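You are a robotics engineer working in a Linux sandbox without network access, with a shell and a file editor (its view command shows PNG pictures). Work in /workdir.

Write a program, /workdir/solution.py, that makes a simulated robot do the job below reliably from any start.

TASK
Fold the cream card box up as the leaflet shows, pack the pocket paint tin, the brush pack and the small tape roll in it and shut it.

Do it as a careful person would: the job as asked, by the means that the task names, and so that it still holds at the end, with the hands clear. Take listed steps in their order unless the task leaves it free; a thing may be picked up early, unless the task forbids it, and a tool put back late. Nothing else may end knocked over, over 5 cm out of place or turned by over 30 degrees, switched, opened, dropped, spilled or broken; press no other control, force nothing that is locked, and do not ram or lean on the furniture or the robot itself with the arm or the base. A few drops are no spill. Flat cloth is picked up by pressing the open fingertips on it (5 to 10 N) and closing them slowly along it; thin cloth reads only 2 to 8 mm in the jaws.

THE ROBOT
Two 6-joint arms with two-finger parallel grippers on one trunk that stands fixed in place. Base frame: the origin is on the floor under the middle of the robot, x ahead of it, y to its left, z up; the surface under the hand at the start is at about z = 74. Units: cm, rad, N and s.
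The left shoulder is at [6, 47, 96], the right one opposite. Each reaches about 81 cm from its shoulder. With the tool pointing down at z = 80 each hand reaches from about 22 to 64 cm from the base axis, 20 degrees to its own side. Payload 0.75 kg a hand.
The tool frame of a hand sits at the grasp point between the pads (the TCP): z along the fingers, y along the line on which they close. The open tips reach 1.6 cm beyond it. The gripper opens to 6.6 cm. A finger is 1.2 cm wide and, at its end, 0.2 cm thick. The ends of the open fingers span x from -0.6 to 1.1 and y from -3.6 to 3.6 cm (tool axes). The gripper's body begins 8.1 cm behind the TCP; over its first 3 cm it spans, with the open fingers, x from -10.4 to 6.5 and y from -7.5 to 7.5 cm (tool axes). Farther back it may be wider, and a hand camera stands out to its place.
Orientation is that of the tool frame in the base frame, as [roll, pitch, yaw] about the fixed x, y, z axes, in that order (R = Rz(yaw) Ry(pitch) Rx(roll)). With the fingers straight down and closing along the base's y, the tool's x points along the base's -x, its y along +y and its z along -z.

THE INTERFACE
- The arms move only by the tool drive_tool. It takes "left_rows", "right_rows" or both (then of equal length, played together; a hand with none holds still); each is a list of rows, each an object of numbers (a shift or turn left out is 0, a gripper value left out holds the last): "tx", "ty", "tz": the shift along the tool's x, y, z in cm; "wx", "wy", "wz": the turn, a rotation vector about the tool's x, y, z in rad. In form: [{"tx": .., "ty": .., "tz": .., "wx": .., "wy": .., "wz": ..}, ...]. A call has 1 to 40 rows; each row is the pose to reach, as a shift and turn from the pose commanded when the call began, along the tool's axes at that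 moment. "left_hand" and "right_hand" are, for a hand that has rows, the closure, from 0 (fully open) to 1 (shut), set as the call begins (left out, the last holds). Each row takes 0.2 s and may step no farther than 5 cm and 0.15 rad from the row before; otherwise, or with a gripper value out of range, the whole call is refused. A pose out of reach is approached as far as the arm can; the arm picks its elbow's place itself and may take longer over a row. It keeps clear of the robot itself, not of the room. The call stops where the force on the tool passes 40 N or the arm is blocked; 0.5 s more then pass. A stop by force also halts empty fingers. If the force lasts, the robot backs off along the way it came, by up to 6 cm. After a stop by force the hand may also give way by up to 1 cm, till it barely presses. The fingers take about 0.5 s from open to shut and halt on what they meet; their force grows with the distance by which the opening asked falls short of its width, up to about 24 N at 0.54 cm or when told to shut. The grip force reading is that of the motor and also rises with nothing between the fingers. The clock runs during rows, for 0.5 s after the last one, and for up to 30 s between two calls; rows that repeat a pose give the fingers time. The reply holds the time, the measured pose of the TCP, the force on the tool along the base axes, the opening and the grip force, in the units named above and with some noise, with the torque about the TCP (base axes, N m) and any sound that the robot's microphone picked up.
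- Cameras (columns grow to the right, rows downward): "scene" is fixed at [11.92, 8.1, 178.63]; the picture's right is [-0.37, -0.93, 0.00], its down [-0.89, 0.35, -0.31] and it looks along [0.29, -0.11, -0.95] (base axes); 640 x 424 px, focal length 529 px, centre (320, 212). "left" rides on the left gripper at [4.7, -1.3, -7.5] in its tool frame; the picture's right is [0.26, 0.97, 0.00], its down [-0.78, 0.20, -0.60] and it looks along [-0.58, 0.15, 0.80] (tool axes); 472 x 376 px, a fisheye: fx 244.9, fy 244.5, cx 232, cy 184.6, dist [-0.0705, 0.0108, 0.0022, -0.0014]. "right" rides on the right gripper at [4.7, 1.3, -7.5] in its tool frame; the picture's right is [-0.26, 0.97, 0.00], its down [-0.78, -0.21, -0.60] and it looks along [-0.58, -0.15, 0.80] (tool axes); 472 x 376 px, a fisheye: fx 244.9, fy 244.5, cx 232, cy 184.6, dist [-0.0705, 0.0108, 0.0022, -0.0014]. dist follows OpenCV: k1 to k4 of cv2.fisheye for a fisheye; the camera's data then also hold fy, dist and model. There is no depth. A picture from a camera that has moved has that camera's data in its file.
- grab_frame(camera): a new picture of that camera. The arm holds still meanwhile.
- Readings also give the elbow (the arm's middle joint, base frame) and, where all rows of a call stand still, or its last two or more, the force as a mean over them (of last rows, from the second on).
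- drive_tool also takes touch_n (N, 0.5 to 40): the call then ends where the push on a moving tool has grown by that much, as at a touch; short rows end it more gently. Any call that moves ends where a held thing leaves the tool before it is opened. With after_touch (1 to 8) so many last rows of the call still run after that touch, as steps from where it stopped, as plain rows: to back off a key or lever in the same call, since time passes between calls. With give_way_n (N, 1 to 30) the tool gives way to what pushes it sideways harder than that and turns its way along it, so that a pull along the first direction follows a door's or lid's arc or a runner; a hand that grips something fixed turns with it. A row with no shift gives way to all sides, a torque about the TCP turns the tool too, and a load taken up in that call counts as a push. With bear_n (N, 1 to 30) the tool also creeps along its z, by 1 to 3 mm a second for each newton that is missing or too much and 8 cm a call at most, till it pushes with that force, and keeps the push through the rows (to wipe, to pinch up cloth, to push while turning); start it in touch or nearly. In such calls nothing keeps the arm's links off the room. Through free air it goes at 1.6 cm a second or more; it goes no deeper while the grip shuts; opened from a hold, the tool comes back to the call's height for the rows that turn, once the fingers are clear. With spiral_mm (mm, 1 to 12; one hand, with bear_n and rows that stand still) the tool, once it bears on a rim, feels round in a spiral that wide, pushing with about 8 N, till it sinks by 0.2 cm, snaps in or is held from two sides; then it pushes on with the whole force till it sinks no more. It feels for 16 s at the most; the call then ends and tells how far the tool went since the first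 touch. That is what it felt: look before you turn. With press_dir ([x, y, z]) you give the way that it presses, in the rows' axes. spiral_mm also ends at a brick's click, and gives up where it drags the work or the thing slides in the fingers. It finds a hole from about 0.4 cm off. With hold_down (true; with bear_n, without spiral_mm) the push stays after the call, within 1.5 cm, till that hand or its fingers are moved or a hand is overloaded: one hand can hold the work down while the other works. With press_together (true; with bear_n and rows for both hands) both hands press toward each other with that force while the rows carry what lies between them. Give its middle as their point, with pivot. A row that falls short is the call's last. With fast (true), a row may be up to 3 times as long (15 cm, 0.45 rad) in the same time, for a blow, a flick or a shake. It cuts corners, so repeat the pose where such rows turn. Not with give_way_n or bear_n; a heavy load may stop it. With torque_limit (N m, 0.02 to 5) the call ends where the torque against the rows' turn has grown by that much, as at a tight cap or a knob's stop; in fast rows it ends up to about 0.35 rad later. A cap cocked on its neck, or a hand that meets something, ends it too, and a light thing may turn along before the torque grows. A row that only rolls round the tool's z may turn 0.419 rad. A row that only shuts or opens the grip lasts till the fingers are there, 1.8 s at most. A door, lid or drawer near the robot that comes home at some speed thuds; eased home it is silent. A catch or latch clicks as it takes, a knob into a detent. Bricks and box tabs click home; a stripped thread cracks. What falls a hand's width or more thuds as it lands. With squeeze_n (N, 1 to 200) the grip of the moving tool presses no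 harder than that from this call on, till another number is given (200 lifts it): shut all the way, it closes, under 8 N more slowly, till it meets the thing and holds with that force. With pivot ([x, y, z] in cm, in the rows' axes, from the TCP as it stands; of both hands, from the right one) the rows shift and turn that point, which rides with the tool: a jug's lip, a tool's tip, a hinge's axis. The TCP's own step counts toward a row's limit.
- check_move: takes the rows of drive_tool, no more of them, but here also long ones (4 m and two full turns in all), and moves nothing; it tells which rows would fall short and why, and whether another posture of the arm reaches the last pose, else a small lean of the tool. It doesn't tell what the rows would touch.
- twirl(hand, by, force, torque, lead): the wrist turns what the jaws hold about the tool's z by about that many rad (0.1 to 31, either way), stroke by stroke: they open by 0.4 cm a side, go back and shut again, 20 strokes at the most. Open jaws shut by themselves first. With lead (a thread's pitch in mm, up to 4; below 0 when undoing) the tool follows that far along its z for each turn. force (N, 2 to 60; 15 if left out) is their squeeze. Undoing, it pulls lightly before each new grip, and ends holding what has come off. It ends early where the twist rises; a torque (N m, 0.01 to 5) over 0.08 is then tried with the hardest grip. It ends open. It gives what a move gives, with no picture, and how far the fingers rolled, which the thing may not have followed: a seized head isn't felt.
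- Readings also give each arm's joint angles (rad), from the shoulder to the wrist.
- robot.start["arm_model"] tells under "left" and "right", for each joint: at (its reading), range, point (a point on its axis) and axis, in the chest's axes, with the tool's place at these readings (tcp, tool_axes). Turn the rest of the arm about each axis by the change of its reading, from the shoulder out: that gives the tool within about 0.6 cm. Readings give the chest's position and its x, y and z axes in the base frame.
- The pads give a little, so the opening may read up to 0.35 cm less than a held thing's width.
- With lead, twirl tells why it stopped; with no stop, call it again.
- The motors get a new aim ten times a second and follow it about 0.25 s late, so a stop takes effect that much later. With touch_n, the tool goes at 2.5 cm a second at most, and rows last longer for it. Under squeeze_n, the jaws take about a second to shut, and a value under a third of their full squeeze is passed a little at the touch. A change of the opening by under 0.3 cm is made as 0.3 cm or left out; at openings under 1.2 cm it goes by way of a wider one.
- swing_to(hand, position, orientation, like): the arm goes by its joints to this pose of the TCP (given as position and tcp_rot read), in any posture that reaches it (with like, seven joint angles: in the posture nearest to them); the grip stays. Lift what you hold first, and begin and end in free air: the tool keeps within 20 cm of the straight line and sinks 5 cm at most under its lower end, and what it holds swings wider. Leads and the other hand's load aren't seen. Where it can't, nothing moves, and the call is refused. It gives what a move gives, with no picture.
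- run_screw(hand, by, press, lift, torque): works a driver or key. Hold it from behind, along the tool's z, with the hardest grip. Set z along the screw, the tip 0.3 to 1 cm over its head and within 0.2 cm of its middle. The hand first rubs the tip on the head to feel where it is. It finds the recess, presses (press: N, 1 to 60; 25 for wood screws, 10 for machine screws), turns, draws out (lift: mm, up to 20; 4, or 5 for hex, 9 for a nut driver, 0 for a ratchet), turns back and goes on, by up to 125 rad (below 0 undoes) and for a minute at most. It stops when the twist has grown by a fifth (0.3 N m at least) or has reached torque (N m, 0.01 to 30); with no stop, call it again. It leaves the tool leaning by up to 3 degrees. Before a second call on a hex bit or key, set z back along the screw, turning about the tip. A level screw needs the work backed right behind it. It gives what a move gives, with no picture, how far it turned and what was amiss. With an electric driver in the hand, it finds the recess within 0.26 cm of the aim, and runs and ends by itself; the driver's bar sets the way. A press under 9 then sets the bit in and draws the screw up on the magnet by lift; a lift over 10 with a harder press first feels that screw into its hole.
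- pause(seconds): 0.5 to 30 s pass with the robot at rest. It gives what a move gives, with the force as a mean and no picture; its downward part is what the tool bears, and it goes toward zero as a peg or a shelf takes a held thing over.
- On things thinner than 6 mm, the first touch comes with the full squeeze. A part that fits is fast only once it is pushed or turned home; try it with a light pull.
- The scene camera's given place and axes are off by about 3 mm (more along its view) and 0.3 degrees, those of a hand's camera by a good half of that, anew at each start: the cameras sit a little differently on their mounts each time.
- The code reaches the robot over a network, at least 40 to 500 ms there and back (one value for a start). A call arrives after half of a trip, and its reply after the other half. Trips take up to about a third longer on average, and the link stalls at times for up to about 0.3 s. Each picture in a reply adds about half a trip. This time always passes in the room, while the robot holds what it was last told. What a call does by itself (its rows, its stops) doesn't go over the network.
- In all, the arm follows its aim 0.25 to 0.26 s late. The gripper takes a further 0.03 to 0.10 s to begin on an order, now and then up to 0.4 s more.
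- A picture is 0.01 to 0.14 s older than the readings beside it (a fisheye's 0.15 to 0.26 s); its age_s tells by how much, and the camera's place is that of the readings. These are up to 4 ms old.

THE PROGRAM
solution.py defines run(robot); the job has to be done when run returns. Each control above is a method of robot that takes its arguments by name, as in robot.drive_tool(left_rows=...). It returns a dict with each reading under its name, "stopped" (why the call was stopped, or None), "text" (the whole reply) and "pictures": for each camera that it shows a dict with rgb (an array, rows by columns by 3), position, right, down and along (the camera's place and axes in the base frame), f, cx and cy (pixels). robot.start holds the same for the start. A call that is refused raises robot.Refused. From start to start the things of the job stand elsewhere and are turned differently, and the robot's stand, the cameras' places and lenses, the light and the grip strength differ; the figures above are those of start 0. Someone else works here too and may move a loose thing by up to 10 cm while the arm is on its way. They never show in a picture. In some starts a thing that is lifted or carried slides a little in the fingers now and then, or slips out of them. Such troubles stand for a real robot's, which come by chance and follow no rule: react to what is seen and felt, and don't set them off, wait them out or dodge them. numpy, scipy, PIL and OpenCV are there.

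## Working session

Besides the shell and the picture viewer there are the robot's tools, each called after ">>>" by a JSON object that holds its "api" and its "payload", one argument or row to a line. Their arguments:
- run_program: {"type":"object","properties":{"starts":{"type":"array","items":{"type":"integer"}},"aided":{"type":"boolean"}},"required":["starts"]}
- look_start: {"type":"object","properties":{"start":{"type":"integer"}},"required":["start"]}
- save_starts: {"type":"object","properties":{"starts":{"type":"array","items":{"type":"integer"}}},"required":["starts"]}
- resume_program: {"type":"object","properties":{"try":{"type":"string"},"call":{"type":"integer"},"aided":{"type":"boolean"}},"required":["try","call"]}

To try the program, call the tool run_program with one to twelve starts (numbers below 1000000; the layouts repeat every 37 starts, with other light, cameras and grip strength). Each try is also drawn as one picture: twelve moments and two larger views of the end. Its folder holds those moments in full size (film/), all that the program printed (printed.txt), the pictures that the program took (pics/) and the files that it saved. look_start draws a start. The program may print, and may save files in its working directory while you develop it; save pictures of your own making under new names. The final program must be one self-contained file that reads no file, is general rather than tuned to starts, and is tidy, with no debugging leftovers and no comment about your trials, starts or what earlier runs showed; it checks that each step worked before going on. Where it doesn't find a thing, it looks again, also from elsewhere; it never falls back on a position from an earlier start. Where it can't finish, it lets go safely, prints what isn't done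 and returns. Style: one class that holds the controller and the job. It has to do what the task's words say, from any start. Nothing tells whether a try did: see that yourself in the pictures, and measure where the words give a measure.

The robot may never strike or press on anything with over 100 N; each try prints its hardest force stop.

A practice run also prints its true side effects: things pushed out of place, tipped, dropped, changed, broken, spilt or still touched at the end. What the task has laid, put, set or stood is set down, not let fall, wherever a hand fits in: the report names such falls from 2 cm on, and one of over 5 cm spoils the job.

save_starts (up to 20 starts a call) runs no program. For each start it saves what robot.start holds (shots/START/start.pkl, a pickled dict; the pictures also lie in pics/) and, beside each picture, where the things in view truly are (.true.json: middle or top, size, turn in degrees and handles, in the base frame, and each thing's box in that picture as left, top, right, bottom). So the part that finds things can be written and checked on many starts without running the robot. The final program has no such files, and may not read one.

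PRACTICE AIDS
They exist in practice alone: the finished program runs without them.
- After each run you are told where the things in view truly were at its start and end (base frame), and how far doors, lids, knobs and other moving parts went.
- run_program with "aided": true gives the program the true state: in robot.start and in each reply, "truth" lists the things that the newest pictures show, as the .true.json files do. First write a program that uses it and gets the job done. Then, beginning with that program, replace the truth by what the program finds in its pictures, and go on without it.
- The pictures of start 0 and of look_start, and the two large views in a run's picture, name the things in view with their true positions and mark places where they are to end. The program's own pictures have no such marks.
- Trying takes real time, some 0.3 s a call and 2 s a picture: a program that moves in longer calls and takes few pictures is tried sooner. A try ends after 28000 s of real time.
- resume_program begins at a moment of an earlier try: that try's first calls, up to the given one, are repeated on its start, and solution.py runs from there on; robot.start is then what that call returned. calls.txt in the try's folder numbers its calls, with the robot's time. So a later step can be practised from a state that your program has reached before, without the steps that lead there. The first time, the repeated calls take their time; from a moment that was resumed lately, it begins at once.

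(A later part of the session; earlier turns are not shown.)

```bash
cd /workdir/dev; head -c 29000 p5.py
```

```text
    # ---- folding
    def hinge(self, name, along):
        """A point on a flat-lying panel's hinge, and the panel's outward direction, in the base frame."""
        _, (u, v), out, _ = PANELS[name]
        return self.at(*(vec(u, along, .15) if out[0] else vec(along, v, .15))), self.B @ out

    @staticmethod
    def pad(p, R, out, gap, finger=1):
        """The pose that puts the end of the outer (1) or inner (-1) finger at p."""
        return p - R[:, 1] * np.sign(R[:, 1] @ out) * finger * gap / 2, R

    def pad_now(self, h, out, finger=1):
        p, R = self.tip(h)
        return p + R[:, 1] * np.sign(R[:, 1] @ out) * finger * self.gap(h) / 2

    @staticmethod
    def arc(pivot, out, radius, deg, off=0.):
        return pivot + (radius * cosd(deg) + off * sind(deg)) * out + (radius * sind(deg) - off * cosd(deg)) * W

    def pry(self, h, name, along, width, R, force=14):
        """Press a fingertip against the flat panel's edge, so that it drags the edge up along its arc."""
        pivot, out = self.hinge(name, along)
        edge = pivot + out * width; edge[2] = self.table
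        self.go(h, *self.pad(edge + out * .8 + W * 1.5, R, out, 6.6), step=1.5, ease=2)
        self.go(h, *self.pad(edge + out * .7 + W * (.5 * abs(R[2, 0]) + .1), R, out, 6.6), step=.4, push=-5 * W)
        edge[2] = self.pad_now(h, out)[2]
        self.go(h, *self.pad(edge + out * .1, R, out, 6.6), step=.3, push=-4 * W - 5 * out)
        self.shift(h, 0, push=-force * out - 3 * W, rows=5)
        pivot = self.pad_now(h, out) - out * width
        self.goal[h] = self.tip(h)[0], R
        for marks, push in (((4, 10, 16, 21), force), ((27, 33), force - 3), ((40, 48), force - 7)):
            self.move(h, [self.pad(self.arc(pivot, out, width, a), R, out, 6.6) for a in marks], step=.3, push=-push * out)
            self.wait(2.5)
            if (self.goal[h][0] - self.tip(h)[0]) @ out > 1.8: break
        self.goal[h], self.push[h] = (self.tip(h)[0], R), np.zeros(3)
        self.move(h, [self.pad(pivot + out * a + W * z, R, out, 6.6) for a, z in ((width, 3), (width + 1, 3))], step=.8)

    def pry_options(self, name, width, alongs, sweep, hands=HANDS, aside=4.):
        """The ways to pry a panel up at one place on its edge and then, nearer the hand's own side, lead the pad through sweep."""
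        work = {h: [] for h in hands}
        for h, along, sideways, flip in itertools.product(hands, alongs, (0, 10, 20, 30, 38, -10, -20, -30), (1, -1)):
            pivot, out = self.hinge(name, along)
            side = np.cross(W, out); side *= np.sign(side @ self.toward(h, pivot))
            R = lean(out, 7) @ lean(side, sideways) @ upright(out * flip)
            then = np.clip(along + aside * np.sign(side @ (self.hinge(name, along + 1)[0] - pivot)), min(alongs), max(alongs))
            poses = [(*self.pad(pivot + out * a + W * z, R, out, 6.6), 6.6) for a, z in ((width + .8, 0), (width * .6, width * .7), (-.5, 3))]
            poses += [(*self.pad(self.hinge(name, then)[0] + out * a + W * z, R, out, 3.3), 3.3) for a, z in [(width + .8, .4)] + sweep]
            work[h].append((abs(sideways - 10) * .7 + abs(along - np.mean(alongs)) * .5, poses, (along, then, R, sideways)))
        return work

    def scoop(self, h, pivot, out, width, R):
        """Get behind a panel that has been pried up, and carry its edge along on the pad."""
        self.move(h, [self.pad(pivot + out * (width + 1) + W * z, R, out, 3.3) for z in (6, .7)], step=1.5, grip=3.3)
        self.move(h, [self.pad(self.arc(pivot, out, width, a) - out * .2 - W * z, R, out, 3.3) for a, z in ((20, 1.1), (35, 1.4), (50, 1.5), (65, 1.5))], step=.6, push=-2 * out)

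    def start_fold(self, name, width, alongs, sweep, holds, **options):
        """Hold the card, and get the other hand's finger behind a panel; gives both hands, the hinge and the finger's attitude."""
        h, (along, then, R, *info), other, hold = self.team(self.pry_options(name, width, alongs, sweep, **options), 6.6, lambda tag: holds(tag[0]))
        self.note(name, along, then, info)
        self.park(h); self.hold(other, *hold)
        self.shift(other, 0, push=-20 * W + 6 * self.hinge(name, along)[1])
        for tries, force in enumerate((14, 14, 17, 17, 0)):
            pivot, out = self.hinge(name, along)
            self.travel(h, *self.pad(pivot + out * (width + 2) + 7 * W, R, out, 6.6), grip=6.6, height=7, squeeze_n=200)
            self.look(h, *[name][:tries])
            if self.angle[name] + sum(self.angle[n] for n in ('rim', 'front') if name == 'inner') > 10: break
            if not force: raise InterruptedError(f'the {name} panel stays flat')
            self.pry(h, name, along, width, R, force); self.bend(**{name: 15})
        pivot, out = self.hinge(name, then)
        self.scoop(h, pivot, out, width, R)
        return h, other, pivot, out, R

    def fold(self, name, width, to, alongs, holds, force=3):
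        """Raise a flat panel and bend it far enough over for it to stay standing."""
        r = width - 1.1
        h, other, pivot, out, R = self.start_fold(name, width, alongs, [(0, r), (r * cosd(to), r * sind(to))], holds)
        corner, aim, bent = .55 * abs(R[2, 0]) * W, min(to, 144), 0
        def reach(r, a, off=0): return self.pad(self.arc(pivot, out, r, a, off) + corner * np.clip((a - 85) / 40, 0, 1), R, out, 3.3)
        self.move(h, [reach(r, a, .2) for a in np.linspace(85, aim, 5)], step=.8, push=-3 * W * (to > 120))
        for _ in range(10):
            self.wait(2)
            d = self.pad_now(h, out) - corner - pivot; before, bent = bent, np.degrees(np.arctan2(d[2], d @ out)) % 360 + 4
            self.note('bent', round(bent))
            if bent > to - 2: break
            aim = min(max(aim + 7 * (bent < before + 3), min(bent + 12, to + 4)), bent + 30)
            self.move(h, [reach(r, aim, .2)], step=.4, rows=2, push=-force * W * (to > 120))
        self.wait(2)
        self.move(h, [reach(r + .2, a, .4) for a in np.linspace(to - 20, to * .6 - 28, 4)], step=1.5)
        self.bend(**{name: max(rest_angle(to), self.angle[name])}, **{n: -33 for n in HINGES if n.endswith(' ear') and PANELS[n][0] == name})
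        self.park(h); self.let_go(other)

    def wall_point(self, u, front, rim, roll, r, off=0.):
        """A point on the inner wall's outer face, when it is rolled over by roll, of which the rim's crease takes its part."""
        M, t = self.placed('inner', dict(self.angle, front=front, rim=rim, inner=roll - rim))
        return self.at(*(M @ vec(u, -13.76 - r, -.1 - off) + t))

    def raise_front(self):
        """Break the inner wall's crease while the table still backs the rim, then stand the front wall up."""
        sweep = [(0, 1.5), (-4, 5.5), (-8.5, 6)]
        h, other, _, out, R = self.start_fold('inner', 4.64, (-2, 0, 2), sweep, self.base_spots, hands=('right',), aside=0)
        u = (self.B.T @ (self.goal[h][0] - self.O))[0]
        def lead(*marks, **options): self.move(h, [self.pad(self.wall_point(u, front, 11, roll, r), R, out, 3.3) for front, roll, r in marks], **options)
        lead((3, 76, 3.1), (2, 92, 2.9), (2, 105, 2.7), step=.6, push=-2 * W - 2 * out)
        self.wait(2)
        lead((2, 88, 1.6), step=.4, push=-2 * W - 5 * out)
        lead((10, 86, 1.6), (20, 83, 1.6), (30, 80, 1.7), step=.4, push=2 * W - 7 * out)
        lead((45, 78, 1.8), (60, 76, 1.9), (75, 74, 2), (88, 74, 2), step=.4, push=-6 * out)
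        self.wait(4)
        lead((80, 50, 2.8), (60, 42, 3.2), (40, 40, 3.2), step=1.5)
        self.bend(front=51, rim=4, inner=44)
        self.shift(h, 3 * W + out * 2)
        self.park(h); self.let_go(other)

    @staticmethod
    def base_spots(_): return [(c, 0, v) for c, v in ((0, 3.5), (1, 1.5), (2, 5.5), (2, -.5))]

    def comb(self, h, u, R):
        """Roll the inner wall down with one open finger; the other, once it is below the rim, keeps the front wall upright."""
        out, angle = -self.B[:, 1], self.angle
        first = angle['rim'] + angle['inner']
        def stroke(front, roll, tilt, off=0.):
            roll = max(roll, first); r = np.interp(roll, (100, 140), (2.7, 3.4))
            p = self.wall_point(u, front, max(angle['rim'], np.interp(roll, (45, 110, 168), (10, 30, 50))), roll, r, off)
            clear = np.interp(p[2] - self.table - 4 * sind(tilt), (3.6, 4.4), (.15, .9))
            gap = 5.2 if front < 90 else np.clip((self.at(u, -8.3 - clear) - p) @ out / cosd(tilt), 1.5, 5.2)
            return self.pad(p, lean(out, tilt) @ R, out, gap, -1), gap, (out * (12 * -sind(front + roll) + 4 * cosd(front + roll)) + W * (12 * cosd(front + roll) + 4 * sind(front + roll))) / r
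        def behind(front, gap, off=.15): return self.pad(self.arc(self.at(u, -8.15, .15), out, 3.9, front, off), lean(out, 28) @ R, out, gap)
        if first < 85:
            self.move(h, [self.pad(self.at(u, -16, 11.5), lean(out, 14) @ R, out, 5.2, -1)], step=2.)
            self.move(h, [stroke(angle['front'], 0, 14, off)[0] for off in (2.5, 1)], grip=5.2, step=1.5)
            self.move(h, [stroke(*mark, 14)[0] for mark in ((angle['front'], 0), (angle['front'] + 15, first + 15), (80, first + 20), (87, first + 25))], step=.8)
        else:
            p, S = behind(angle['front'], 6.6, .8)
            self.move(h, [(p - 5 * S[:, 2], S), (p, S)], step=1.5, ease=2)
            self.move(h, [behind(a, 6.6) for a in np.linspace(angle['front'], 90, 4)], step=.6, push=-3 * out)
            for gap in (5.4, 4.3, 3.4): self.move(h, [behind(90, gap)], grip=gap, rows=4, push=-3 * out)
        for roll, tilt in ((97, 14), (110, 14), (122, 12), (134, 9), (145, 6), (156, 3), (168, 0)):
            pose, gap, push = stroke(90, roll, tilt)
            if roll > (first + 25 if first < 85 else max(first, 115)): self.move(h, [pose], grip=gap, rows=5, step=.5, push=push)

    def roll_in(self, h='right', other='left'):
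        """Comb the inner wall down and pinch the double wall, while the other hand holds the base."""
        along, out = self.B[:, 0], -self.B[:, 1]
        def pinch(u, R): return self.at(u, -7.75, 1.3), R
        combs = [(c * .5 + abs(u), [(self.at(u, -15, 7), lean(out, 14) @ R, 5.2), (self.at(u, -6.5, 5), lean(out, 14) @ R, 5.2), (*pinch(u, R), 1.5)], (u, R))
                 for u in (0, -1.5, 1.5, -3, 3) for c, R in self.squared(out, (0, 8, 16, 24))]
        presses = [(a * .1 + b * .5 + abs(abs(w) - 6), [(p, S), (p - 5 * S[:, 2], S)], (w, S))
                   for w in (-7, -5.5, 5.5, 7) for a in (10, 20, 30, 40) for b in (0, 10, 20, 30) for flip in (1, -1)
                   for p, S in [(self.at(w, -7.55, 5.3), lean(along * np.sign(w), a) @ lean(-out, b) @ upright(along * flip))]]
        work = [(cost + c * .6, poses, (*tag, *press)) for cost, poses, tag in self.ranked(h, combs, 5.2, keep=24)
                for c, _, press in self.ranked(other, presses, 0, enough=2, avoid=self.balls(h, *pinch(*tag), 1.5), panels=['near', 'far'])]
        _, (u, R, w, S), _, hold = self.team({h: work}, 5.2, self.base_spots)
        self.note('ridge', u, w, np.round(self.B.T @ S[:, 2], 2), np.round(self.B.T @ R[:, 2], 2))
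        self.park(h); self.hold(other, *hold)
        self.travel(h, self.at(u, -10, 13.5), R, grip=6.6, squeeze_n=200)
        self.look(h)
        self.comb(h, u, R)
        self.go(h, *pinch(u, R), step=.4)
        self.grip(h, 0, rows=8, squeeze_n=200)
        self.note('pinch', self.gap(h))
        if not .5 < self.gap(h) < 2.2: raise InterruptedError('the double wall is not in the fingers')
        self.let_go(other)
        self.lock_tabs(h, other, w, S)
        self.bend(**(dict(front=88, rim=88, inner=92) if 'click' in self.heard else dict(rim=30, inner=80)))
        self.grip(h, 6.6, rows=6, squeeze_n=200)
        self.shift(h, 7 * W)

    def lock_tabs(self, h, other, u, S):
        """One hand presses the ridge till the tabs click; the other keeps the double wall shut, and draws the inner wall down as it lets go."""
        out, low, self.heard = -self.B[:, 1], self.goal[h][0], ''
        def press(force):
            """The force is that of the reading, which must stay under the arm's limit."""
            for _ in range(4):
                missing = force - np.linalg.norm(self.last[other + '_force']) if self.push[other].any() else 8
                if abs(missing) < 2 or slipped() or 'click' in self.heard: break
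                self.go(other, aim, push=(self.push[other][2] - min(missing, 10) * .7) * W, rows=4); self.wait(1)
            return 'click' in self.heard or slipped()
        def slipped(): return self.tip(other)[0][2] < ridge[2] - .9
        def loosen(): self.go(h, low + 1.1 * W, grip=max(self.gap(h) + .45, 1.3), rows=6, squeeze_n=200)
        self.bend(front=90, rim=50, inner=125)
        self.travel(other, self.at(u, -7.8, 5.2) - 7 * S[:, 2], S, grip=4); self.wait(.5)
        self.take_in(self.view(other), (), (.35, .35, .02))
        ridge = self.at(u, -7.8, 5.2)
        for _ in range(6):
            if not self.push[other].any():
                self.go(other, ridge + 3 * W, grip=0, rows=3); self.go(other, ridge + 1.3 * W, step=.6)
                aim = ridge + out * ((ridge - self.tip(other)[0]) @ out) * .7
            for force in (26, 14):
                if self.gap(h) < .95: break
                loosen()
                if press(force): break
                self.grip(h, 0, rows=8, squeeze_n=200)
            if not press(33): self.shift(h, 0, push=-22 * W, rows=4); self.wait(6)
            if 'click' in self.heard: break
            self.go(h, low + .15 * out, grip=1.4, push=5 * out - 6 * W, rows=10); self.wait(1)
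            if slipped():
                ridge = ridge - out * .3 * np.sign((self.tip(other)[0] - ridge) @ out)
                self.shift(other, -3 * S[:, 2], step=1.)
        loosen()
        if not slipped(): self.go(other, aim - .1 * W, push=-16 * W, rows=5); self.wait(2)
        self.go(other, ridge + 3 * W - 2 * out, step=.6)

    def press_rim(self, h, force):
        """Lay the back of the shut fingers on the front wall's rim."""
        out = self.B[:, 1]
        def rest(): return self.at(0, -6.9, 4.75)
        S = self.best(h, [(c, [(rest(), lean(out, -40) @ R)], lean(out, -40) @ R) for c, R in self.squared(out)], 0)
        self.hover(h, rest(), S)
        self.go(h, rest() + 2 * W); self.go(h, rest() + .5 * W, step=.6); self.go(h, rest(), step=.3, push=-force * W); self.wait(2)

    def wait(self, seconds): self.call('pause', seconds=seconds)

    def fold_side(self, name, to):
        s = PANELS[name][2][0]
        self.fold(name, 4.95, to, (-5.5, -3, 0, 3, 5.5), lambda v: [(c, -s * u, v) for c, u in ((0, 3), (1, 5), (0, 1), (1, -1))], 8)

    def right_side(self, name):
        """Push a side upright again; the crease's friction keeps it there."""
        s = PANELS[name][2][0]
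        def touch(a, v, R):
            M, t = self.placed(name, dict(self.angle, **{name: a}))
            return self.at(*(M @ vec(s * 13.6, v, -.7) + t)) + 1.4 * R[:, 2], R
        first = self.angle[name] - 18
        work = {h: [(c, [touch(a, v, R) for a in (first, 95)], (v, R)) for v in (-4, 0, 4) for c, R in self.attitudes(h, self.at(s * 9, v), (0, 12, 24, 32))] for h in HANDS}
        h, (v, R), other, hold = self.team(work, 0, self.any_spots)
        self.park(h); self.hold(other, *hold, force=15)
        self.travel(h, *touch(first, v, R), grip=0)
        self.move(h, [touch(95, v, R)], step=.4, push=-2 * s * self.B[:, 0])
        self.wait(2)
        self.move(h, [touch(70, v, R)], step=.5)
        self.bend(**{name: 91})
        self.park(h); self.let_go(other)

    def any_spots(self, _):
        return [(0, u, v) for u in (-4, 0, 4) for v in (-4, 0, 4)] + [(14, 0, 10.5), (25, 0, 16)] + [(14, 0, -10.5), (25, 0, -16)] * bool(self.angle['front'] < 5)

    def straddle_ear(self, name, a, tilt, flip, clear=0.):
        """The pose in which one open finger touches the ear's outer face, turned by a, and the other the side's inner face."""
        side, (_, v), out, _ = PANELS[name]
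        angles = dict(self.angle, **{side: 83, name: a})
        (M, t), (N, n) = self.placed(name, angles), self.placed(side, angles)
        inward, along = self.B @ N[:, 2] * vec(1, 1, 0), -self.B @ out
        p, roll = self.at(*(M @ vec(PANELS[side][2][0] * 11, v + out[1] * 3.8, -.8) + t)), 0
        p[2] = self.table + np.interp(a, (60, 120), (3, 1.3))
        def under_edge(X, R, t):
            local = ((X - self.O) @ self.B - t) @ R
            return local[np.abs(local[:, 0]) < max(13.6, np.abs(local[:, 0]).min() + .1)]
        for _ in range(7):
            y = along * cosd(roll) + inward * sind(roll)
            R = lean(np.cross(W, y) * -np.sign(np.cross(W, along)[0]), tilt) @ upright(unit(y) * flip)
            pusher, prop = (under_edge(p + y * d + (RIDGES * [1, k * flip, 1]) @ R.T, *plane) for d, k, plane in ((0, -1, (M, t)), (6.6, 1, (N, n))))
            middle = under_edge(p[None], M, t)[0]
            move = self.B @ M @ vec(0, v + out[1] * 3.8 - middle[1], -clear - pusher[:, 2].max()) * vec(1, 1, 0)
            p = p + move
            roll = np.clip(roll + 9.5 * (.3 + clear + np.interp(a, (80, 130), (0, 1)) - prop[:, 2].min() - move @ inward), -70, 70)
        return p + y * 3.3, R

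    def fold_ear(self, name, to):
        """The side would tip and wedge the ear against the card below it, so one finger props it while the other leads the ear round."""
        first = self.angle[name]
        def sweep(tag, angles): return [self.straddle_ear(name, a, *tag) for a in angles]
        options = [(tilt * .6, poses, (tilt, flip)) for tilt in (0, 10, 18, 25, 32) for flip in (1, -1) for poses in [sweep((tilt, flip), np.linspace(first, to, 5))]]
        h, tag, other, hold = self.team(dict.fromkeys(HANDS, options), 6.6, self.any_spots)
        self.note(name, tag)
        self.park(h); self.hold(other, *hold, force=15)
        p, R = self.straddle_ear(name, first, *tag, .9)
        self.travel(h, p - 7 * R[:, 2], R, grip=6.6, squeeze_n=200)
        self.look(h)
        self.go(h, *self.straddle_ear(name, first, *tag, .9), step=1., ease=1)
        self.move(h, sweep(tag, np.linspace(first, to, 16)), step=.8)
        self.wait(4)
        self.move(h, sweep(tag, np.linspace(to - 20, to * .62 - 30, 5)), step=1.5)
        self.bend(**{name: rest_angle(to)})
        self.park(h); self.let_go(other)

    def fold_wing(self, name, to):
        s = PANELS[name][2][0]
        self.fold(name, 4.13, to, (20, 22.3, 24.5), lambda v: [(abs(w - v) * 4 + c, -s * u, w) for w in (16, 18, 20, 22.3, 24.5) for c, u in ((0, 3), (0, 5), (1, 0))])

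    def fold_flap(self, name, to):
        self.fold('flap', 4.18, to, (-4, 0, 4), lambda u: [(c + abs(w - u) * 2, w, v) for c, v in ((0, 23), (2, 21), (5, 19)) for w in (-4, -2, 0, 2, 4)])

    def lid_point(self, back, lid, r, inside=0.):
        M, t = self.placed('lid', dict(self.angle, back=back, lid=lid))
        return self.at(*(M @ vec(0, 13.06 + r, inside) + t))

    def best(self, h, options, gap, **room):
        cost, _, tag = self.ranked(h, options, gap, **room)[0]
        self.note('best', h, round(cost))
        return tag

    def squared(self, out, sideways=(0, 10, 20, 30)):
        """(cost, R) of the ways the jaws may close along out."""
        side = np.cross(W, out)
        return [(abs(deg), lean(side, deg) @ upright(out * flip)) for flip in (1, -1) for deg in sorted({*sideways, *(-d for d in sideways)})]

    def flap_point(self, back, lid, flap, r, inside=0.):
        M, t = self.placed('flap', dict(self.angle, back=back, lid=lid, flap=flap))
        return self.at(*(M @ vec(0, 28.4 + r, inside) + t))

    def lift_lid(self, h, to=52):
        out, flap = self.B[:, 1], self.angle['flap']
        def held(back, R):
            lid, bend = min(back / 4, 9), flap + 6 - back * .35
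            return self.flap_point(back, lid, bend, 2.2, .15), lean(out, 90 - back - lid - bend) @ R
        R = self.best(h, [(c, [held(0, R), held(to, R)], R) for c, R in self.squared(out, (0,))], 3)
        p, S = held(0, R)
        self.travel(h, p - 4 * S[:, 2], S, grip=3)
        self.go(h, p, step=1.5, ease=2)
        self.grip(h, 0, rows=8, squeeze_n=9)
        self.move(h, [held(a, R) for a in np.linspace(0, to, 7)[1:]], step=1.2, push=2 * W)
        self.wait(4)
        self.move(h, [held(a, R) for a in (38, 24)], step=1.5)
        self.bend(back=rest_angle(to))
        self.grip(h, 4, squeeze_n=200)
        self.shift(h, -6 * self.goal[h][1][:, 2])

    def raise_lid(self, h, other):
        """Stand the back wall up and tip the lid forward; one finger ends on the lid, the other behind the wall."""
        out = self.B[:, 1]
        def behind(back, lid, r):
            slope = max(back + lid, 78)
            p = self.lid_point(back, lid, 15.3) - (out * cosd(slope) + W * sind(slope)) * (15.3 - r) + out * .2
            return p + W * max(0, self.table + .6 - p[2])
        self.park(h); self.press_rim(other, 14)
        if self.angle['back'] < 12: self.lift_lid(h)
        R = self.best(h, [(c, [(p, lean(out, 42) @ R) for p in (self.at(0, 30, 1.5), behind(88, 12, 12), self.at(0, 6, 6.5))], lean(out, 42) @ R) for c, R in self.squared(out, (0,))], 0)
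        def lead(gap, *marks, **options):
            for m in marks: self.move(h, [self.pad(behind(*m), R, out, gap, -1)], grip=gap, **options)
        back, lid = self.angle['back'], self.angle['lid']
        if back < 35:
            self.travel(h, self.at(0, 33, 3), R, grip=0); self.go(h, self.at(0, 31, .8))
            lead(0, (10, 0, 12), (24, 0, 11), (36, 7, 11), (50, 10, 11), (64, 12, 11.5), (78, 12, 12.3), (88, 12, 8), step=1.2)
            lead(1.5, (88, 12, 8), rows=2); lead(4, (88, 12, 8), rows=2); lead(6.6, (88, 12, 8), (90, 20, 6.5), (90, 35, 6), step=1.2)
        else:
            self.travel(h, *self.pad(behind(back, lid, 7) + 3 * out, R, out, 6.6, -1), grip=6.6)
            lead(6.6, (back, lid, 7), (70, lid, 6.5), (86, lid, 6), step=.8)
        lid = np.clip(lid + 8, 55, 66)
        lead(6.6, (90, lid, 5.1 / sind(lid)), step=.4, push=-2 * out - 2 * W)
        self.shift(h, 0, push=-1.5 * W, rows=2)
        self.let_go(other); self.shift(other, -5 * out + W)
        self.bend(back=89, lid=lid)

    def tuck(self, h, other):
        """Take the corner between lid and flap in the jaws, bend the flap under, lower it into the box and press the lid home."""
        out = self.B[:, 1]
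        def straddle(lid, flap, r, R):
            a, b = self.lid_point(89, lid, 12.6), self.flap_point(89, lid, flap, r)
            d = a - b
            return (a + b) / 2, lean(out, -np.degrees(np.arctan2(d[2], d @ out))) @ R, np.linalg.norm(d)
        R = self.best(h, [(c, [straddle(a, f, 3.3, R) for a, f in ((55, 50), (78, 108))], R) for c, R in self.squared(out, (0,))], 4)
        flap, lid = self.angle['flap'], self.angle['lid']
        p, S, gap = straddle(lid - 6, flap - 16, 3.6, R)
        self.travel(h, p - 4 * S[:, 2], S, grip=6.6, height=16, squeeze_n=200)
        self.look(h, 'lid', 'flap')
        flap, lid = self.angle['flap'], np.clip(self.angle['back'] + self.angle['lid'] - 86, 60, 70)
        for mark in ((lid - 8, flap - 14, 3.6), (lid, flap - 14, 3.6), (lid + 2, flap, 3.6), (max(lid + 3, 67), 80, 3.5), (max(lid + 4, 69), 96, 3.3), (max(lid + 5, 71), 110, 3.2),
                     (75, 110, 3.1), (79.5, 108, 2.8)):
            p, S, gap = straddle(*mark, R)
            self.go(h, p, S, grip=gap, rows=5, step=.5, push=3 * out if mark[1] > 75 else None)
        top = self.lid_point(89, 80, 12.6)
        for deg, gap in ((30, gap), (15, 4.5), (10, 6.6)): self.move(h, [self.pad(top, lean(out, -deg) @ R, out, gap)], grip=gap, rows=4, step=.4)
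        self.bend(back=89, lid=80, flap=92)
        self.look(h, 'flap')
        if self.angle['flap'] < 78: raise InterruptedError('the flap has not gone in')
        for a in (84, 88, 93): self.move(h, [self.pad(self.lid_point(89, a, 12.6), R, out, 6.6)], rows=4, step=.4, push=-(a - 82) * W)
        self.wait(2)
        self.bend(back=88, lid=92, flap=88)
        self.shift(other, 3 * W + 5 * out)
        self.shift(h, 1.5 * W, step=.3); self.shift(h, 8 * W); self.wait(5)
```

```bash
cd /workdir/dev; cat p3.py | head -c 29500
```

```text
    # ---- box model
    @property
    def O(self): return vec(*self.x[PLACE][:2], self.table)

    @property
    def B(self): return turn(W, np.degrees(self.x[PLACE][2]))

    @property
    def angle(self): return dict(zip(HINGES, np.degrees(self.x[FOLDS])))

    def at(self, u, v, w=0.): return self.O + self.B @ vec(u, v, w)

    def doubt(self, where, spread):
        """Forget how part of the estimate hangs together with the rest."""
        index = np.arange(len(self.x))[where]
        self.P[index, :] = 0; self.P[:, index] = 0; self.P[index, index] = np.square(spread)

    def placed(self, name, angles=None):
        """Rotation and shift that carry a panel from the flat blank to its place in the box frame."""
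        parent, hinge, out, _ = PANELS[name]
        if parent is None: return np.eye(3), np.zeros(3)
        angles = angles or self.angle
        R, t = self.placed(parent, angles); own = turn(np.cross(out, W), angles[name]); pivot = vec(*hinge, .15)
        return R @ own, t + R @ (pivot - own @ pivot)

    def panel_block(self, name):
        R, t = self.placed(name); outline = np.array(PANELS[name][3]); lo, hi = outline.min(0), outline.max(0)
        return self.at(*(R @ vec(*(lo + hi) / 2, .15) + t)), self.B @ R, vec(*(hi - lo) / 2, .15)

    def frames(self, angles=None):
        """Every panel's rotation and shift from the flat blank to the base frame."""
        angles, O, B = angles or self.angle, self.O, self.B
        own = [self.placed(n, angles) for n in PANELS]
        return np.array([B @ R for R, _ in own]), np.array([O + B @ t for _, t in own])

    # ---- seeing
    @staticmethod
    def given(picture):
        u, _, v = np.linalg.svd(np.column_stack([picture['right'], picture['down'], picture['along']]))
        return np.array(picture['position'], float), u @ v

    def view(self, name, picture=None):
        picture = picture or self.call('grab_frame', camera=name)['pictures'][name]
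        rgb = np.float32(picture['rgb']) + 4; shade, warmth = np.log(rgb.mean(2)), np.log(rgb[..., 0] / rgb[..., 2])
        view = dict(picture, name=name, pose=self.given(picture), shade=blur(shade, .7), warmth=blur(warmth, 1), red=blur(np.log(rgb[..., 0] / rgb[..., 1]), 1))
        view['brown'] = blur(2 * warmth - shade / 2, .7) + 6 * blur(np.abs(blur(shade, .6) - blur(shade, 1.1)), 1)
        view['gloom'] = np.float32((view['shade'] < np.percentile(view['shade'], 96) - 1.2) & (view['warmth'] < np.median(view['warmth']) + .15))
        view['robot'] = np.vstack([self.hand_balls(h)[:10] * [1, 1, 1, 1.15] if h == name else np.vstack([self.hand_balls(h), self.arm_balls(h)]) for h in HANDS])
        if name in HANDS:
            R = view['pose'][1] @ self.mount[name][1].T
            view['q'] = self.ik(name, view['pose'][0] - R @ self.mount[name][0], R)
        return view

    def eye(self, view):
        """Where the camera truly stood, by the present estimate."""
        name, (p, R) = view['name'], view['pose']
        if name in HANDS:
            (p0, R0, _), (p1, R1, _) = self.fk(name, view['q']), self.fk(name, view['q'] + self.x[JOINTS[name]] + self.x[SLACK])
            p, R = p1 + R1 @ R0.T @ (p - p0), R1 @ R0.T @ R
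        seat = self.x[SEAT[name]]
        return p + R @ seat[:3], R @ exp_rot(seat[3:])

    @staticmethod
    def project(view, eye, points):
        d = (points - eye[0]) @ eye[1]
        if view.get('model') == 'fisheye':
            r = np.hypot(d[..., 0], d[..., 1]) + 1e-9; a = np.minimum(np.arctan2(r, d[..., 2]), 1.5)
            scale = a * np.polyval([*view['dist'][::-1], 1], a * a) / r
        else:
            scale = 1 / np.maximum(d[..., 2], 1e-3)
        return d[..., :2] * scale[..., None] * [view['f'], view.get('fy', view['f'])] + [view['cx'], view['cy']]

    @staticmethod
    def sample(image, pixels): return map_coordinates(image, [pixels[..., 1], pixels[..., 0]], order=1, mode='nearest')

    @staticmethod
    def first_hit(frames, origin, points):
        """How far along the rays to points (1 is at the point) the card is first met."""
        o, d = (origin - frames[1])[:, None] @ frames[0], (points - origin) @ frames[0]
        s = (.15 - o[..., 2]) / (d[..., 2] + 1e-9)
        hit = o + d * s[..., None]; hit[..., 2] = 1
        return np.where((s > 0) & (HULLS @ hit.transpose(0, 2, 1) < 0).all(1), s, np.inf).min(0)

    def in_sight(self, view, X):
        """Which of the points X lie within the picture and not behind the robot."""
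        eye = self.eye(view); ray = X - eye[0]; depth = np.linalg.norm(ray, axis=1); half = np.array(view['shade'].shape[::-1]) / 2
        centre = view['robot'][:, :3] - eye[0]; along = ray @ centre.T / depth[:, None]; s = np.clip(along, 0, depth[:, None])
        return ((np.abs(self.project(view, eye, X) - half) < half - 6).all(1) & (ray @ eye[1][:, 2] > .5 * depth)
                & (s * s - 2 * s * along + (centre**2).sum(1) > view['robot'][:, 3]**2).all(1))

    def outline(self, view, panels=slice(None), angles=None):
        """The edges of panels that the view should show: panel, point in the blank, pixel, normal in the picture, and the width in pixels of
        the brown cut face (0 for an edge that shows as the card's border against the table)."""
        eye, frames, a = self.eye(view), self.frames(angles), angles or self.angle
        covered = [n.endswith('front ear') and a['front'] > 80 or n.endswith('back ear') and a['back'] + a['lid'] > 160 for n in PANELS]
        panel, point, tangent, normal, cut = (e[np.isin(EDGES[0], np.setdiff1d(np.arange(len(PANELS))[panels], np.flatnonzero(covered)))] for e in EDGES)
        R = frames[0][panel]; X, tangent, normal = (np.einsum('nij,nj->ni', R, a) for a in (point, tangent, normal))
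        X += frames[1][panel]; ray = X - eye[0]; depth = np.linalg.norm(ray, axis=1)
        across = np.cross(ray, tangent); across /= np.linalg.norm(across, axis=1)[:, None]
        across *= np.where((normal * across).sum(1) < 0, -1, 1)[:, None]
        rise = (R[:, :, 2] * across).sum(1); border = X + R[:, :, 2] * .15 * np.sign(rise)[:, None]
        probes = border + across * (.25 + depth[:, None] * .008), border + across * .06, border - across * .2, X + normal * .1
        beside, near, within, on = self.first_hit(frames, eye[0], np.vstack(probes)).reshape(4, -1)
        clear = np.isinf(beside) & np.isinf(near)
        width = .3 * np.abs(rise) * view['f'] / depth * (cut & ((normal * ray).sum(1) < 0) & (beside > 1 + .8 / depth))
        lined = width > np.where(clear, 1.4, .7)
        X, point = np.where(lined[:, None], X, border), point + np.outer(.15 * np.sign(rise) * ~lined, W)
        pixel, along, beyond = self.project(view, eye, np.stack([X, X + .05 * tangent, X + .05 * across]))
        along -= pixel; length = np.linalg.norm(along, axis=1)
        n = along[:, ::-1] * [1, -1] / (length[:, None] + 1e-9); n *= np.sign(((beyond - pixel) * n).sum(1))[:, None]
        clear &= eye[0][0] + ray[:, 0] * (self.table - eye[0][2]) / ray[:, 2] > self.near + .4
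        seen = np.where(lined, on > 1 - .6 / depth, clear & (within > 1 - 1 / depth)) & self.in_sight(view, X) & (length > .02 * view['f'] / depth)
        seen &= np.maximum(*(self.sample(view['gloom'], pixel + d * n) for d in (-4, 4))) < .5
        if (seen & ~lined).any(): seen &= lined | (self.sample(view['warmth'], pixel + 5 * n) < np.median(self.sample(view['warmth'], (pixel - 4 * n)[seen & ~lined])) + .14)
        return panel[seen], point[seen], pixel[seen], n[seen], (width * lined)[seen]

    def contrast(self, view, pixel, n, width, reach):
        """How plainly an edge shows (1 and more: plainly) at half-pixel steps along the normals."""
        at = pixel[:, None] + np.arange(-reach - 3, reach + 3.1, .5)[None, :, None] * n[:, None]
        strength, lined = np.zeros((len(at), at.shape[1] - 12)), width > 0
        shade, warmth = (self.sample(view[k], at[~lined]) for k in ('shade', 'warmth'))
        step, tint = shade[:, 4:-8] - shade[:, 8:-4], warmth[:, 4:-8] - warmth[:, 8:-4]
        lighter, warmer = shade[:, :-12] - shade[:, 12:], warmth[:, :-12] - warmth[:, 12:]
        strength[~lined] = np.hypot(step, 2 * tint) * ((warmer > .08) | (warmer > -.03) & (lighter > .2)) * (lighter < 1.05) / .12
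        at, n, width = at[lined, 6:-6], n[lined, None], width[lined, None, None]
        def brown(d): return sum(self.sample(view['brown'], at + d * n + t * n[..., ::-1] * [1, -1]) for t in (-1.5, 0, 1.5)) / 3
        middle = (brown(width * .22) + brown(width * -.22)) / 2
        a, b = (middle - brown(s * (width / 2 + 2.2)) for s in (1, -1))
        strength[lined] = (np.minimum(a, b) + .15 * np.abs(a - b) * (np.minimum(a, b) > 0)) / (.05 + .045 * np.minimum(width[..., 0], 3))
        return strength

    def merit(self, view, panels=slice(None), angles=None, reach=1.5):
        """The number of edge points that the picture bears out, less the number that it denies; edges that fall together count once."""
        _, _, pixel, n, width = self.outline(view, panels, angles)
        strength = (self.contrast(view, pixel, n, width, reach) * (1 - .4 * np.linspace(-1, 1, int(4 * reach + 1))**2)).max(1, initial=0)
        return ((np.clip(strength, 0, 2) - 1) / np.exp(-cdist(pixel, pixel, 'sqeuclidean') / 14).sum(1)).sum()

    def slopes(self, view, panel, point, n):
        """Where points of the card lie along the normals n in the picture, and how that changes with the estimate."""
        eye, (Rs, ts), name = self.eye(view), self.frames(), view['name']
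        X = np.einsum('nij,nj->ni', Rs[panel], point) + ts[panel]
        at = (self.project(view, eye, X) * n).sum(1)
        g = np.column_stack([(self.project(view, eye, X + d * 1e-3) * n).sum(1) - at for d in np.eye(3)]) * 1e3
        def spin(centre): return np.cross(X - centre, g)
        J = np.zeros((len(X), len(self.x)))
        J[:, SEAT[name]] = -np.hstack([g @ eye[1], spin(eye[0]) @ eye[1]])
        if name in HANDS:
            tcp, _, arm = self.fk(name, view['q'] + self.x[JOINTS[name]])
            J[:, JOINTS[name]] = J[:, SLACK] = -np.hstack([g, spin(tcp)]) @ arm
        J[:, PLACE] = np.column_stack([g[:, :2], spin(self.O)[:, 2]])
        for i, (_, hinge, out, _) in enumerate(list(PANELS.values())[1:]):
            J[:, FOLDS.start + i] = spin(Rs[i + 1] @ vec(*hinge, .15) + ts[i + 1]) @ (Rs[i + 1] @ np.cross(out, W)) * CARRIES[panel, i]
        return at, J, np.linalg.norm(g, axis=1)

    def correct(self, prior, J, error, weight):
        """One step of the estimate toward what was measured; gives the covariance after it."""
        H = J.T @ (J * weight[:, None])
        after = np.linalg.solve(np.eye(len(prior)) + self.P @ H, self.P)
        self.x = prior + after @ (J.T @ (weight * error) + H @ (self.x - prior))
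        return (after + after.T) / 2

    def align(self, view, prior, reaches, panels):
        """Draw the model's edges onto the picture's. Gives the covariance and, for the points that should be seen, their panels,
        whether they agree, and how much each tells of the box's place along u and along v."""
        for reach in reaches:
            panel, point, pixel, n, width = self.outline(view, panels)
            if len(pixel) < 8: return self.P, panel, panel < 0, pixel * 0
            strength = self.contrast(view, pixel, n, width, reach)
            best = np.clip((strength * (1 - .5 * np.linspace(-1, 1, strength.shape[1])**2)).argmax(1), 1, strength.shape[1] - 2)
            a, b, c = (strength[np.arange(len(best)), best + k] for k in (-1, 0, 1))
            found = (b > 1) & (b >= a) & (b >= c)
            target = (pixel * n).sum(1) - reach + (best + np.clip((a - c) / (2 * a - 4 * b + 2 * c - 1e-6), -.5, .5)) / 2
            for _ in range(2):
                at, J, scale = self.slopes(view, panel, point, n)
                after = self.correct(prior, J, target - at, found / np.hypot(.7, .06 * scale)**2 / (1 + ((target - at) / (.3 * reach))**2)**2)
        return after, panel, found & (np.abs(target - at) < np.maximum(1.3, .11 * scale)), (J[:, PLACE][:, :2] @ self.B[:2, :2] / scale[:, None])**2

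    def observe(self, view, tries=1, panels=slice(None), least=20):
        """Update the estimate if the picture bears the model out (True). False if it denies the model, None if it leaves that open."""
        self.doubt(SLACK, vec(1.5, 2, 2.5, 4, 5, 4) * 1e-3)
        prior, results = self.x.copy(), []
        panel, point, _, n, _ = self.outline(view, panels)
        view['slack'] = np.zeros(6)
        if len(panel) < 8: return None
        J = self.slopes(view, panel, point, n)[1]
        spread = np.sqrt(np.percentile(((J @ self.P) * J).sum(1), 80))
        reaches = [r for r in (26, 18, 12, 8, 5) if r < 3.5 * spread + 2] + [3, 3]
        sizes, modes = np.linalg.eigh(self.P @ J.T @ J @ self.P)
        kicks = [self.P @ J.T @ J @ m for m in modes.T[::-1][:3]]
        kicks = [k * 1.2 * spread / np.sqrt(np.mean((J @ k)**2) + 1e-12) * s for k in kicks for s in (1, -1)]
        for kick in ([0] + kicks)[:tries]:
            self.x = prior + kick
            after, panel, agree, share = self.align(view, prior, reaches, panels)
            results.append(((agree - .3).sum(), self.x, after, panel, agree, share))
            if (agree - .85).sum() > 0 and agree.sum() > 40: break
        _, x, after, panel, agree, share = max(results, key=lambda r: r[0])
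        denied = ((agree - .4) @ share < -2.5).any()
        good = not denied and agree.sum() > max(.55 * len(agree), least)
        self.note('see', view['name'], agree.sum(), len(agree), len(results), 'spread %.1f' % spread, '' if good else 'DENIED' if denied else 'OPEN')
        self.x, self.P = (x, after) if good else (prior, self.P)
        view['slack'], view['agreed'] = self.x[SLACK].copy(), np.bincount(panel, agree, len(PANELS))
        self.x[SLACK] = 0
        return True if good else False if denied else None

    def trials(self, name):
        """The angles at which a panel, and those that bend with it, may have been left."""
        def rolled(front, roll):
            rim = np.interp(roll, (0, 50, 90, 118, 180), (0, 4, 14, 38, 88))
            return dict(front=front, rim=rim, inner=roll - rim)
        if name == 'inner': return [rolled(self.angle['front'], roll) for roll in range(0, 130, 3)]
        if name == 'front':
            return ([rolled(0, roll) for roll in range(0, 80, 4)] + [rolled(front, roll) for front in (15, 28, 36, 42, 46, 49, 52, 55, 59) for roll in range(20, 130, 5)]
                    + [rolled(front, 180) for front in (86, 88, 90)])
        if name == 'back':
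            flap = min(self.angle['flap'], 64)
            return ([dict(back=back, lid=lid, flap=flap) for back in range(0, 70, 4) for lid in range(0, 70 if back > 15 else 1, 5)]
                    + [dict(back=back, lid=total - back, flap=90) for back in (85, 88) for total in (168, 172, 176, 180)])
        return [{name: a} for a in np.arange(-50 * name.endswith(' ear'), 121, 2.5)]

    def bend(self, **angles):
        for name, a in angles.items(): self.x[FOLDS.start + HINGES.index(name)] = np.radians(a)

    def read_hinge(self, view, name):
        """Set a hinge to the angle that the picture bears out best."""
        own = np.array([n == name or name in lineage(n) and not n.endswith(' ear') for n in PANELS])
        self.x[SLACK], angle, peaks, fits, trials = view['slack'], self.angle, [], [], self.trials(name)
        def surprise(t): return min(sum(abs(t[n] - angle[n]) for n in t) / 10, 3)
        for trial in sorted(trials, key=lambda t: surprise(t) - self.merit(view, own, angle | t, 1.5 + (len(t) > 1))):
            if len(peaks) < 3 * len(trials[0]) and all(max(abs(trial[n] - p.get(n, 90)) for n in trial) > 7 for p in peaks): peaks.append(trial)
        before = self.x.copy(); self.doubt(FOLDS, .04 * own[1:])
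        for peak in peaks:
            self.x = before.copy(); self.bend(**peak)
            self.align(view, self.x.copy(), (3, 3), own)
            fits.append((self.merit(view) - surprise(peak), self.x[FOLDS]))
        self.x = before; self.x[FOLDS], self.x[SLACK] = max(fits, key=lambda f: f[0])[1], 0

    def take_in(self, view, names, spread, lost=False):
        """Read from a picture where the box lies and how far the named panels are bent; gives the verdict as observe does."""
        before, ears = self.x.copy(), [n for n in HINGES if n.endswith(' ear') and PANELS[n][0] in names and self.angle[n] < -10 and n not in names]
        known = np.array([not set(names) & set(lineage(n)) for n in PANELS])
        self.doubt(PLACE, spread); self.doubt(FOLDS, .015 * (np.abs(self.x[FOLDS]) > .1))
        seen = bool(self.search(view, np.degrees(self.x[PLACE][2]) + np.arange(-45, 46, 3), known)) if lost else self.observe(view, 7, known, 12)
        if names and seen is not False:
            for name in [*names, *ears]: self.read_hinge(view, name)
            self.doubt(PLACE, (.12, .12, .008) if seen else spread)
            self.doubt(FOLDS, [.04 if set(names) & set(lineage(n)) else .025 * (abs(a) > 5) for n, a in self.angle.items()])
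            seen = self.observe(view, 1, least=15)
        if not seen: self.x = before
        return seen

    def plan(self, view, image, height, grid):
        """The picture as a map of the level plane at a height over the table."""
        pixels = np.float32(self.project(view, self.eye(view), np.dstack([*grid, np.full_like(grid[0], self.table + height)])))
        return cv2.remap(image, pixels, None, cv2.INTER_LINEAR, borderMode=cv2.BORDER_REPLICATE)

    def search(self, view, yaws, panels=slice(None)):
        """Find the box anywhere on the table by its outline."""
        cell, half = .4, 90
        grid = np.meshgrid(np.arange(-20, 110, cell), np.arange(-70, 90, cell))
        shade, warmth = (self.plan(view, view[k], .2, grid) for k in ('shade', 'warmth'))
        floor = np.percentile(shade[100:280, 110:220], 90) - 1.
        gx, gy = (cv2.Sobel(np.maximum(shade, floor) + 2 * warmth, cv2.CV_32F, *d) / 8 for d in ((1, 0), (0, 1)))
        size = np.hypot(gx, gy) + .06; gx, gy = blur(gx / size, 1), blur(gy / size, 1)
        eye, best = self.eye(view)[0], (-np.inf,)
        for yaw in yaws:
            self.x[PLACE][2] = np.radians(yaw); shape = np.zeros((2 * half + 1,) * 2, np.uint8)
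            for R, t, panel in zip(*self.frames(), PANELS.values()):
                X = np.column_stack([panel[3], np.full(len(panel[3]), .15)]) @ R.T + t
                X = eye + (X - eye) * ((self.table + .2 - eye[2]) / (X[:, 2:] - eye[2]))
                cv2.fillPoly(shape, [np.int32(((X - self.O)[:, :2] / cell + half) * 16)], 255, cv2.LINE_AA, 4)
            score = sum(cv2.filter2D(g, -1, cv2.Sobel(np.float32(shape), cv2.CV_32F, *d)) for g, d in ((gx, (1, 0)), (gy, (0, 1))))
            i = np.unravel_index(score.argmax(), score.shape)
            if score[i] > best[0]: best = score[i], grid[0][i], grid[1][i], np.radians(yaw)
        self.x[PLACE] = best[1:]; self.doubt(PLACE, (.6, .6, .03))
        return self.observe(view, 7, panels)

    def finger_corner(self, view, pixel):
        x, y = np.round(pixel).astype(int) - 16
        patch = cv2.resize(np.float32(view['rgb'][y:y + 32, x:x + 32]).mean(2), None, fx=4, fy=4, interpolation=cv2.INTER_CUBIC)
        dark, light = np.percentile(patch[-12:], 15), np.percentile(patch[:12], 10)
        labels = cv2.connectedComponents(np.uint8(patch < dark + min(light - dark, 90) / 2))[1]
        rows, columns = np.nonzero(labels == np.bincount(labels[-1], minlength=2)[1:].argmax() + 1)
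        if light < dark + 30 or not len(rows) or rows.min() < 4: return vec(np.nan, np.nan)
        return (vec(columns[rows <= rows.min() + 1].mean(), rows.min()) + .5) / 4 - .5 + [x, y]

    def seat_camera(self, h, views):
        """Tell how the camera sits on the hand from where it shows the open fingers' corners."""
        p, R = self.mount[h]
        def pixels(seat): return self.project(views[0], (p + R @ seat[:3], R @ exp_rot(seat[3:])), CORNERS)
        seen = np.array([np.ravel([self.finger_corner(v, c) for c in pixels(np.zeros(6))]) for v in views])
        if (np.isfinite(seen).sum(0) < 2).any(): return
        seat, J = self.x[SEAT[h]], np.zeros((4, len(self.x)))
        J[:, SEAT[h]] = np.column_stack([(pixels(seat + d) - pixels(seat)).ravel() * 1e4 for d in np.eye(6) * 1e-4])
        self.P = self.correct(self.x.copy(), J, np.nanmedian(seen, 0) - pixels(seat).ravel(), np.full(4, 1.5))

    def calibrate(self, h):
        """Look at the flat blank from several postures, which tells how far the arm's joints are off their readings."""
        views, agreed = [self.view(h, self.robot.start['pictures'][h])], 0
        for u, v, w, roll, tilt, way in ((0, 0, 15, 0, 0, 0), (-7, 8, 10, -80, 20, 80), (-7, -9, 9, 0, 25, 0), (7, -6, 9, 90, 25, -50), (7, 9, 8, 0, 30, 40),
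                                         (0, 6, 7, -80, 5, 0), (-6, 0, 8, 100, 20, -90), (0, 16, 12, 45, 10, 0), (-5, -5, 13, -45, 20, 40), (3, 0, 12, 0, 25, 0)):
            p = self.at(u, v, w); home = self.toward(h, p)
            wanted = lean(turn(W, way) @ home, tilt) @ upright(turn(W, roll - 90) @ home)
            options = [(np.degrees(np.linalg.norm(log_rot(wanted.T @ R))) + d * 3, [(p + home * d, R), (p + home * d - 1.2 * W, R)], None)
                       for _, R in self.attitudes(h, p) for d in (0, 5, 10, 15)]
            self.travel(h, *self.ranked(h, options, 6.6, avoid=self.hand_balls(HANDS[h == 'left']))[0][1][0], grip=6.6)
            self.settle(h, -1.2 * W); self.wait(.5)
            views.append(self.view(h)); agreed += bool(self.observe(views[-1], 7))
            if agreed == 7: break
        self.seat_camera(h, views)
        self.goal[h] = self.tip(h)
        self.gauge(h); self.park(h)
        return agreed >= 4

    def table_map(self, view, xs, ys):
        """The colours (shade, warmth, redness) on a grid over the table, and where the view shows neither robot nor box."""
        X = np.dstack([*np.meshgrid(xs, ys, indexing='ij'), np.full((len(xs), len(ys)), self.table)]).reshape(-1, 3)
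        pixel = self.project(view, self.eye(view), X)
        free = self.in_sight(view, X) & np.isinf(self.first_hit(self.frames(), self.eye(view)[0], X))
        return np.column_stack([self.sample(view[k], pixel) for k in ('shade', 'warmth', 'red')]).reshape(len(xs), -1, 3), free.reshape(len(xs), -1)

    def bare(self, view):
        """The bare table's colour in a view."""
        colour, free = self.table_map(view, np.arange(self.near + 1, self.far - 1), np.arange(self.right + 1, self.right + 55))
        return np.median(colour[free], 0) if free.sum() > 20 else np.full(3, np.nan)

    def measure_table(self, views):
        """Find the table's near and right edges and the foot of the leaflet."""
        xs, ys = np.arange(6, 90, .4), np.arange(-60, 50, .4)
        votes = 0
        for view in views:
            colour, free = self.table_map(view, xs, ys); shade, warmth, _ = np.moveaxis(colour - self.bare(view), 2, 0)
            votes = votes + free * np.isfinite(shade) * np.where((np.abs(warmth) < .11) & (shade > -.65) & (shade < .27), 1., -1.)
        def rise(profile, places, low, high):
            step = np.convolve(profile, np.r_[np.linspace(.5, 1, 9), 0, -np.linspace(1, .5, 9)], 'same')
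            return places[np.where((places > low) & (places < high), step, -np.inf).argmax()]
        def rows(low, high): return votes[:, (ys > low) & (ys < high)].sum(1)
        def columns(low, high): return votes[(xs > low) & (xs < high)].sum(0)
        self.near = rise(rows(self.O[1] - 28, self.O[1] + 5), xs, 14, self.O[0] - 5)
        self.right = rise(columns(self.near + 2, self.near + 32), ys, -52, self.O[1] - 18)
        self.far = rise(-rows(self.right + 20, self.right + 50), xs, self.near + 28, self.near + 55)
        end = rise(-columns(self.far + 1, self.far + 6), ys, self.right + 3, self.right + 30)
        tilt = lean(U, 15)
        self.blocks = [(vec(self.far, end + 25, self.table) + tilt @ vec(4, 0, 16), tilt, vec(4, 25, 18)), (vec(0, 0, self.table), np.eye(3), vec(17.7, 70, 11.3))]
        self.note('table', np.round([self.near, self.right, self.far, end], 1))

    def item_block(self, name):
        x, y, yaw = self.items[name]
        return vec(x, y, self.table + SIZES[name][2] / 2), turn(W, yaw), SIZES[name] / 2

    def spot(self, view, name):
        """A thing's pose (x, y, turn), found by its colour and fitted to its silhouette; None if the view doesn't show it well."""
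        size, cell, eye = SIZES[name], .12, self.eye(view)[0]
        xs, ys = np.arange(self.near - 4, self.far + 20, cell), np.arange(self.right - 4, self.right + 66, cell)
        warmth, red = (self.plan(view, view[k], size[2], np.meshgrid(xs, ys)) - b for k, b in zip(('warmth', 'red'), self.bare(view)[1:]))
        mask = {'paint tin': warmth < -.24, 'brush pack': (red > .42) & (warmth < 1.75 * red), 'tape roll': (warmth - red > .34) & (red < .45 * (warmth - red))}[name]
        mask = cv2.morphologyEx(cv2.morphologyEx(np.uint8(mask), cv2.MORPH_OPEN, np.ones((2, 2))), cv2.MORPH_CLOSE, np.ones((9, 9)))
        ways = np.array([heading(a)[:2] for a in range(0, 360, 10)]).T
        best = .2, None
        for contour in cv2.findContours(mask, cv2.RETR_EXTERNAL, cv2.CHAIN_APPROX_NONE)[0]:
            hull = cv2.convexHull(contour)
            if not .5 < cv2.contourArea(hull) * cell**2 / (size[0] * size[1]) < 2.2: continue
            points = hull[:, 0] * cell + [xs[0], ys[0]]; reach = (points @ ways).max(0)
            rim = np.column_stack([points[(points @ ways).argmax(0)] + .3 * ways.T, np.full(36, self.table + size[2])])
            shown = self.in_sight(view, rim) & (self.first_hit(self.frames(), eye, rim) > 1)
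            if shown.sum() < 27: continue
            shrink = (eye[2] - self.table - size[2]) / (eye[2] - self.table)
            def misfit(a):
                top = footprint(name, a)
                return ((np.vstack([top, eye[:2] + (top - eye[:2]) * shrink]) @ ways).max(0) + a[3] - reach)[shown]
            fit = min((least_squares(misfit, [*points.mean(0), yaw, 0], x_scale=[1, 1, 20, 1]) for yaw in (0, 60, 120)), key=lambda f: f.cost)
            error = np.hypot(fit.fun.std(), fit.x[3] * .4)
            self.note('fit', name, view['name'], np.round(fit.x, 2), round(fit.fun.std(), 2), shown.sum()) if error > .2 else 0
            if error < best[0] and fit.x[0] > self.near - 2 and fit.x[1] > self.right - 2: best = error, fit.x[:3] * [1, 1, name != 'tape roll']
        return best[1]
```

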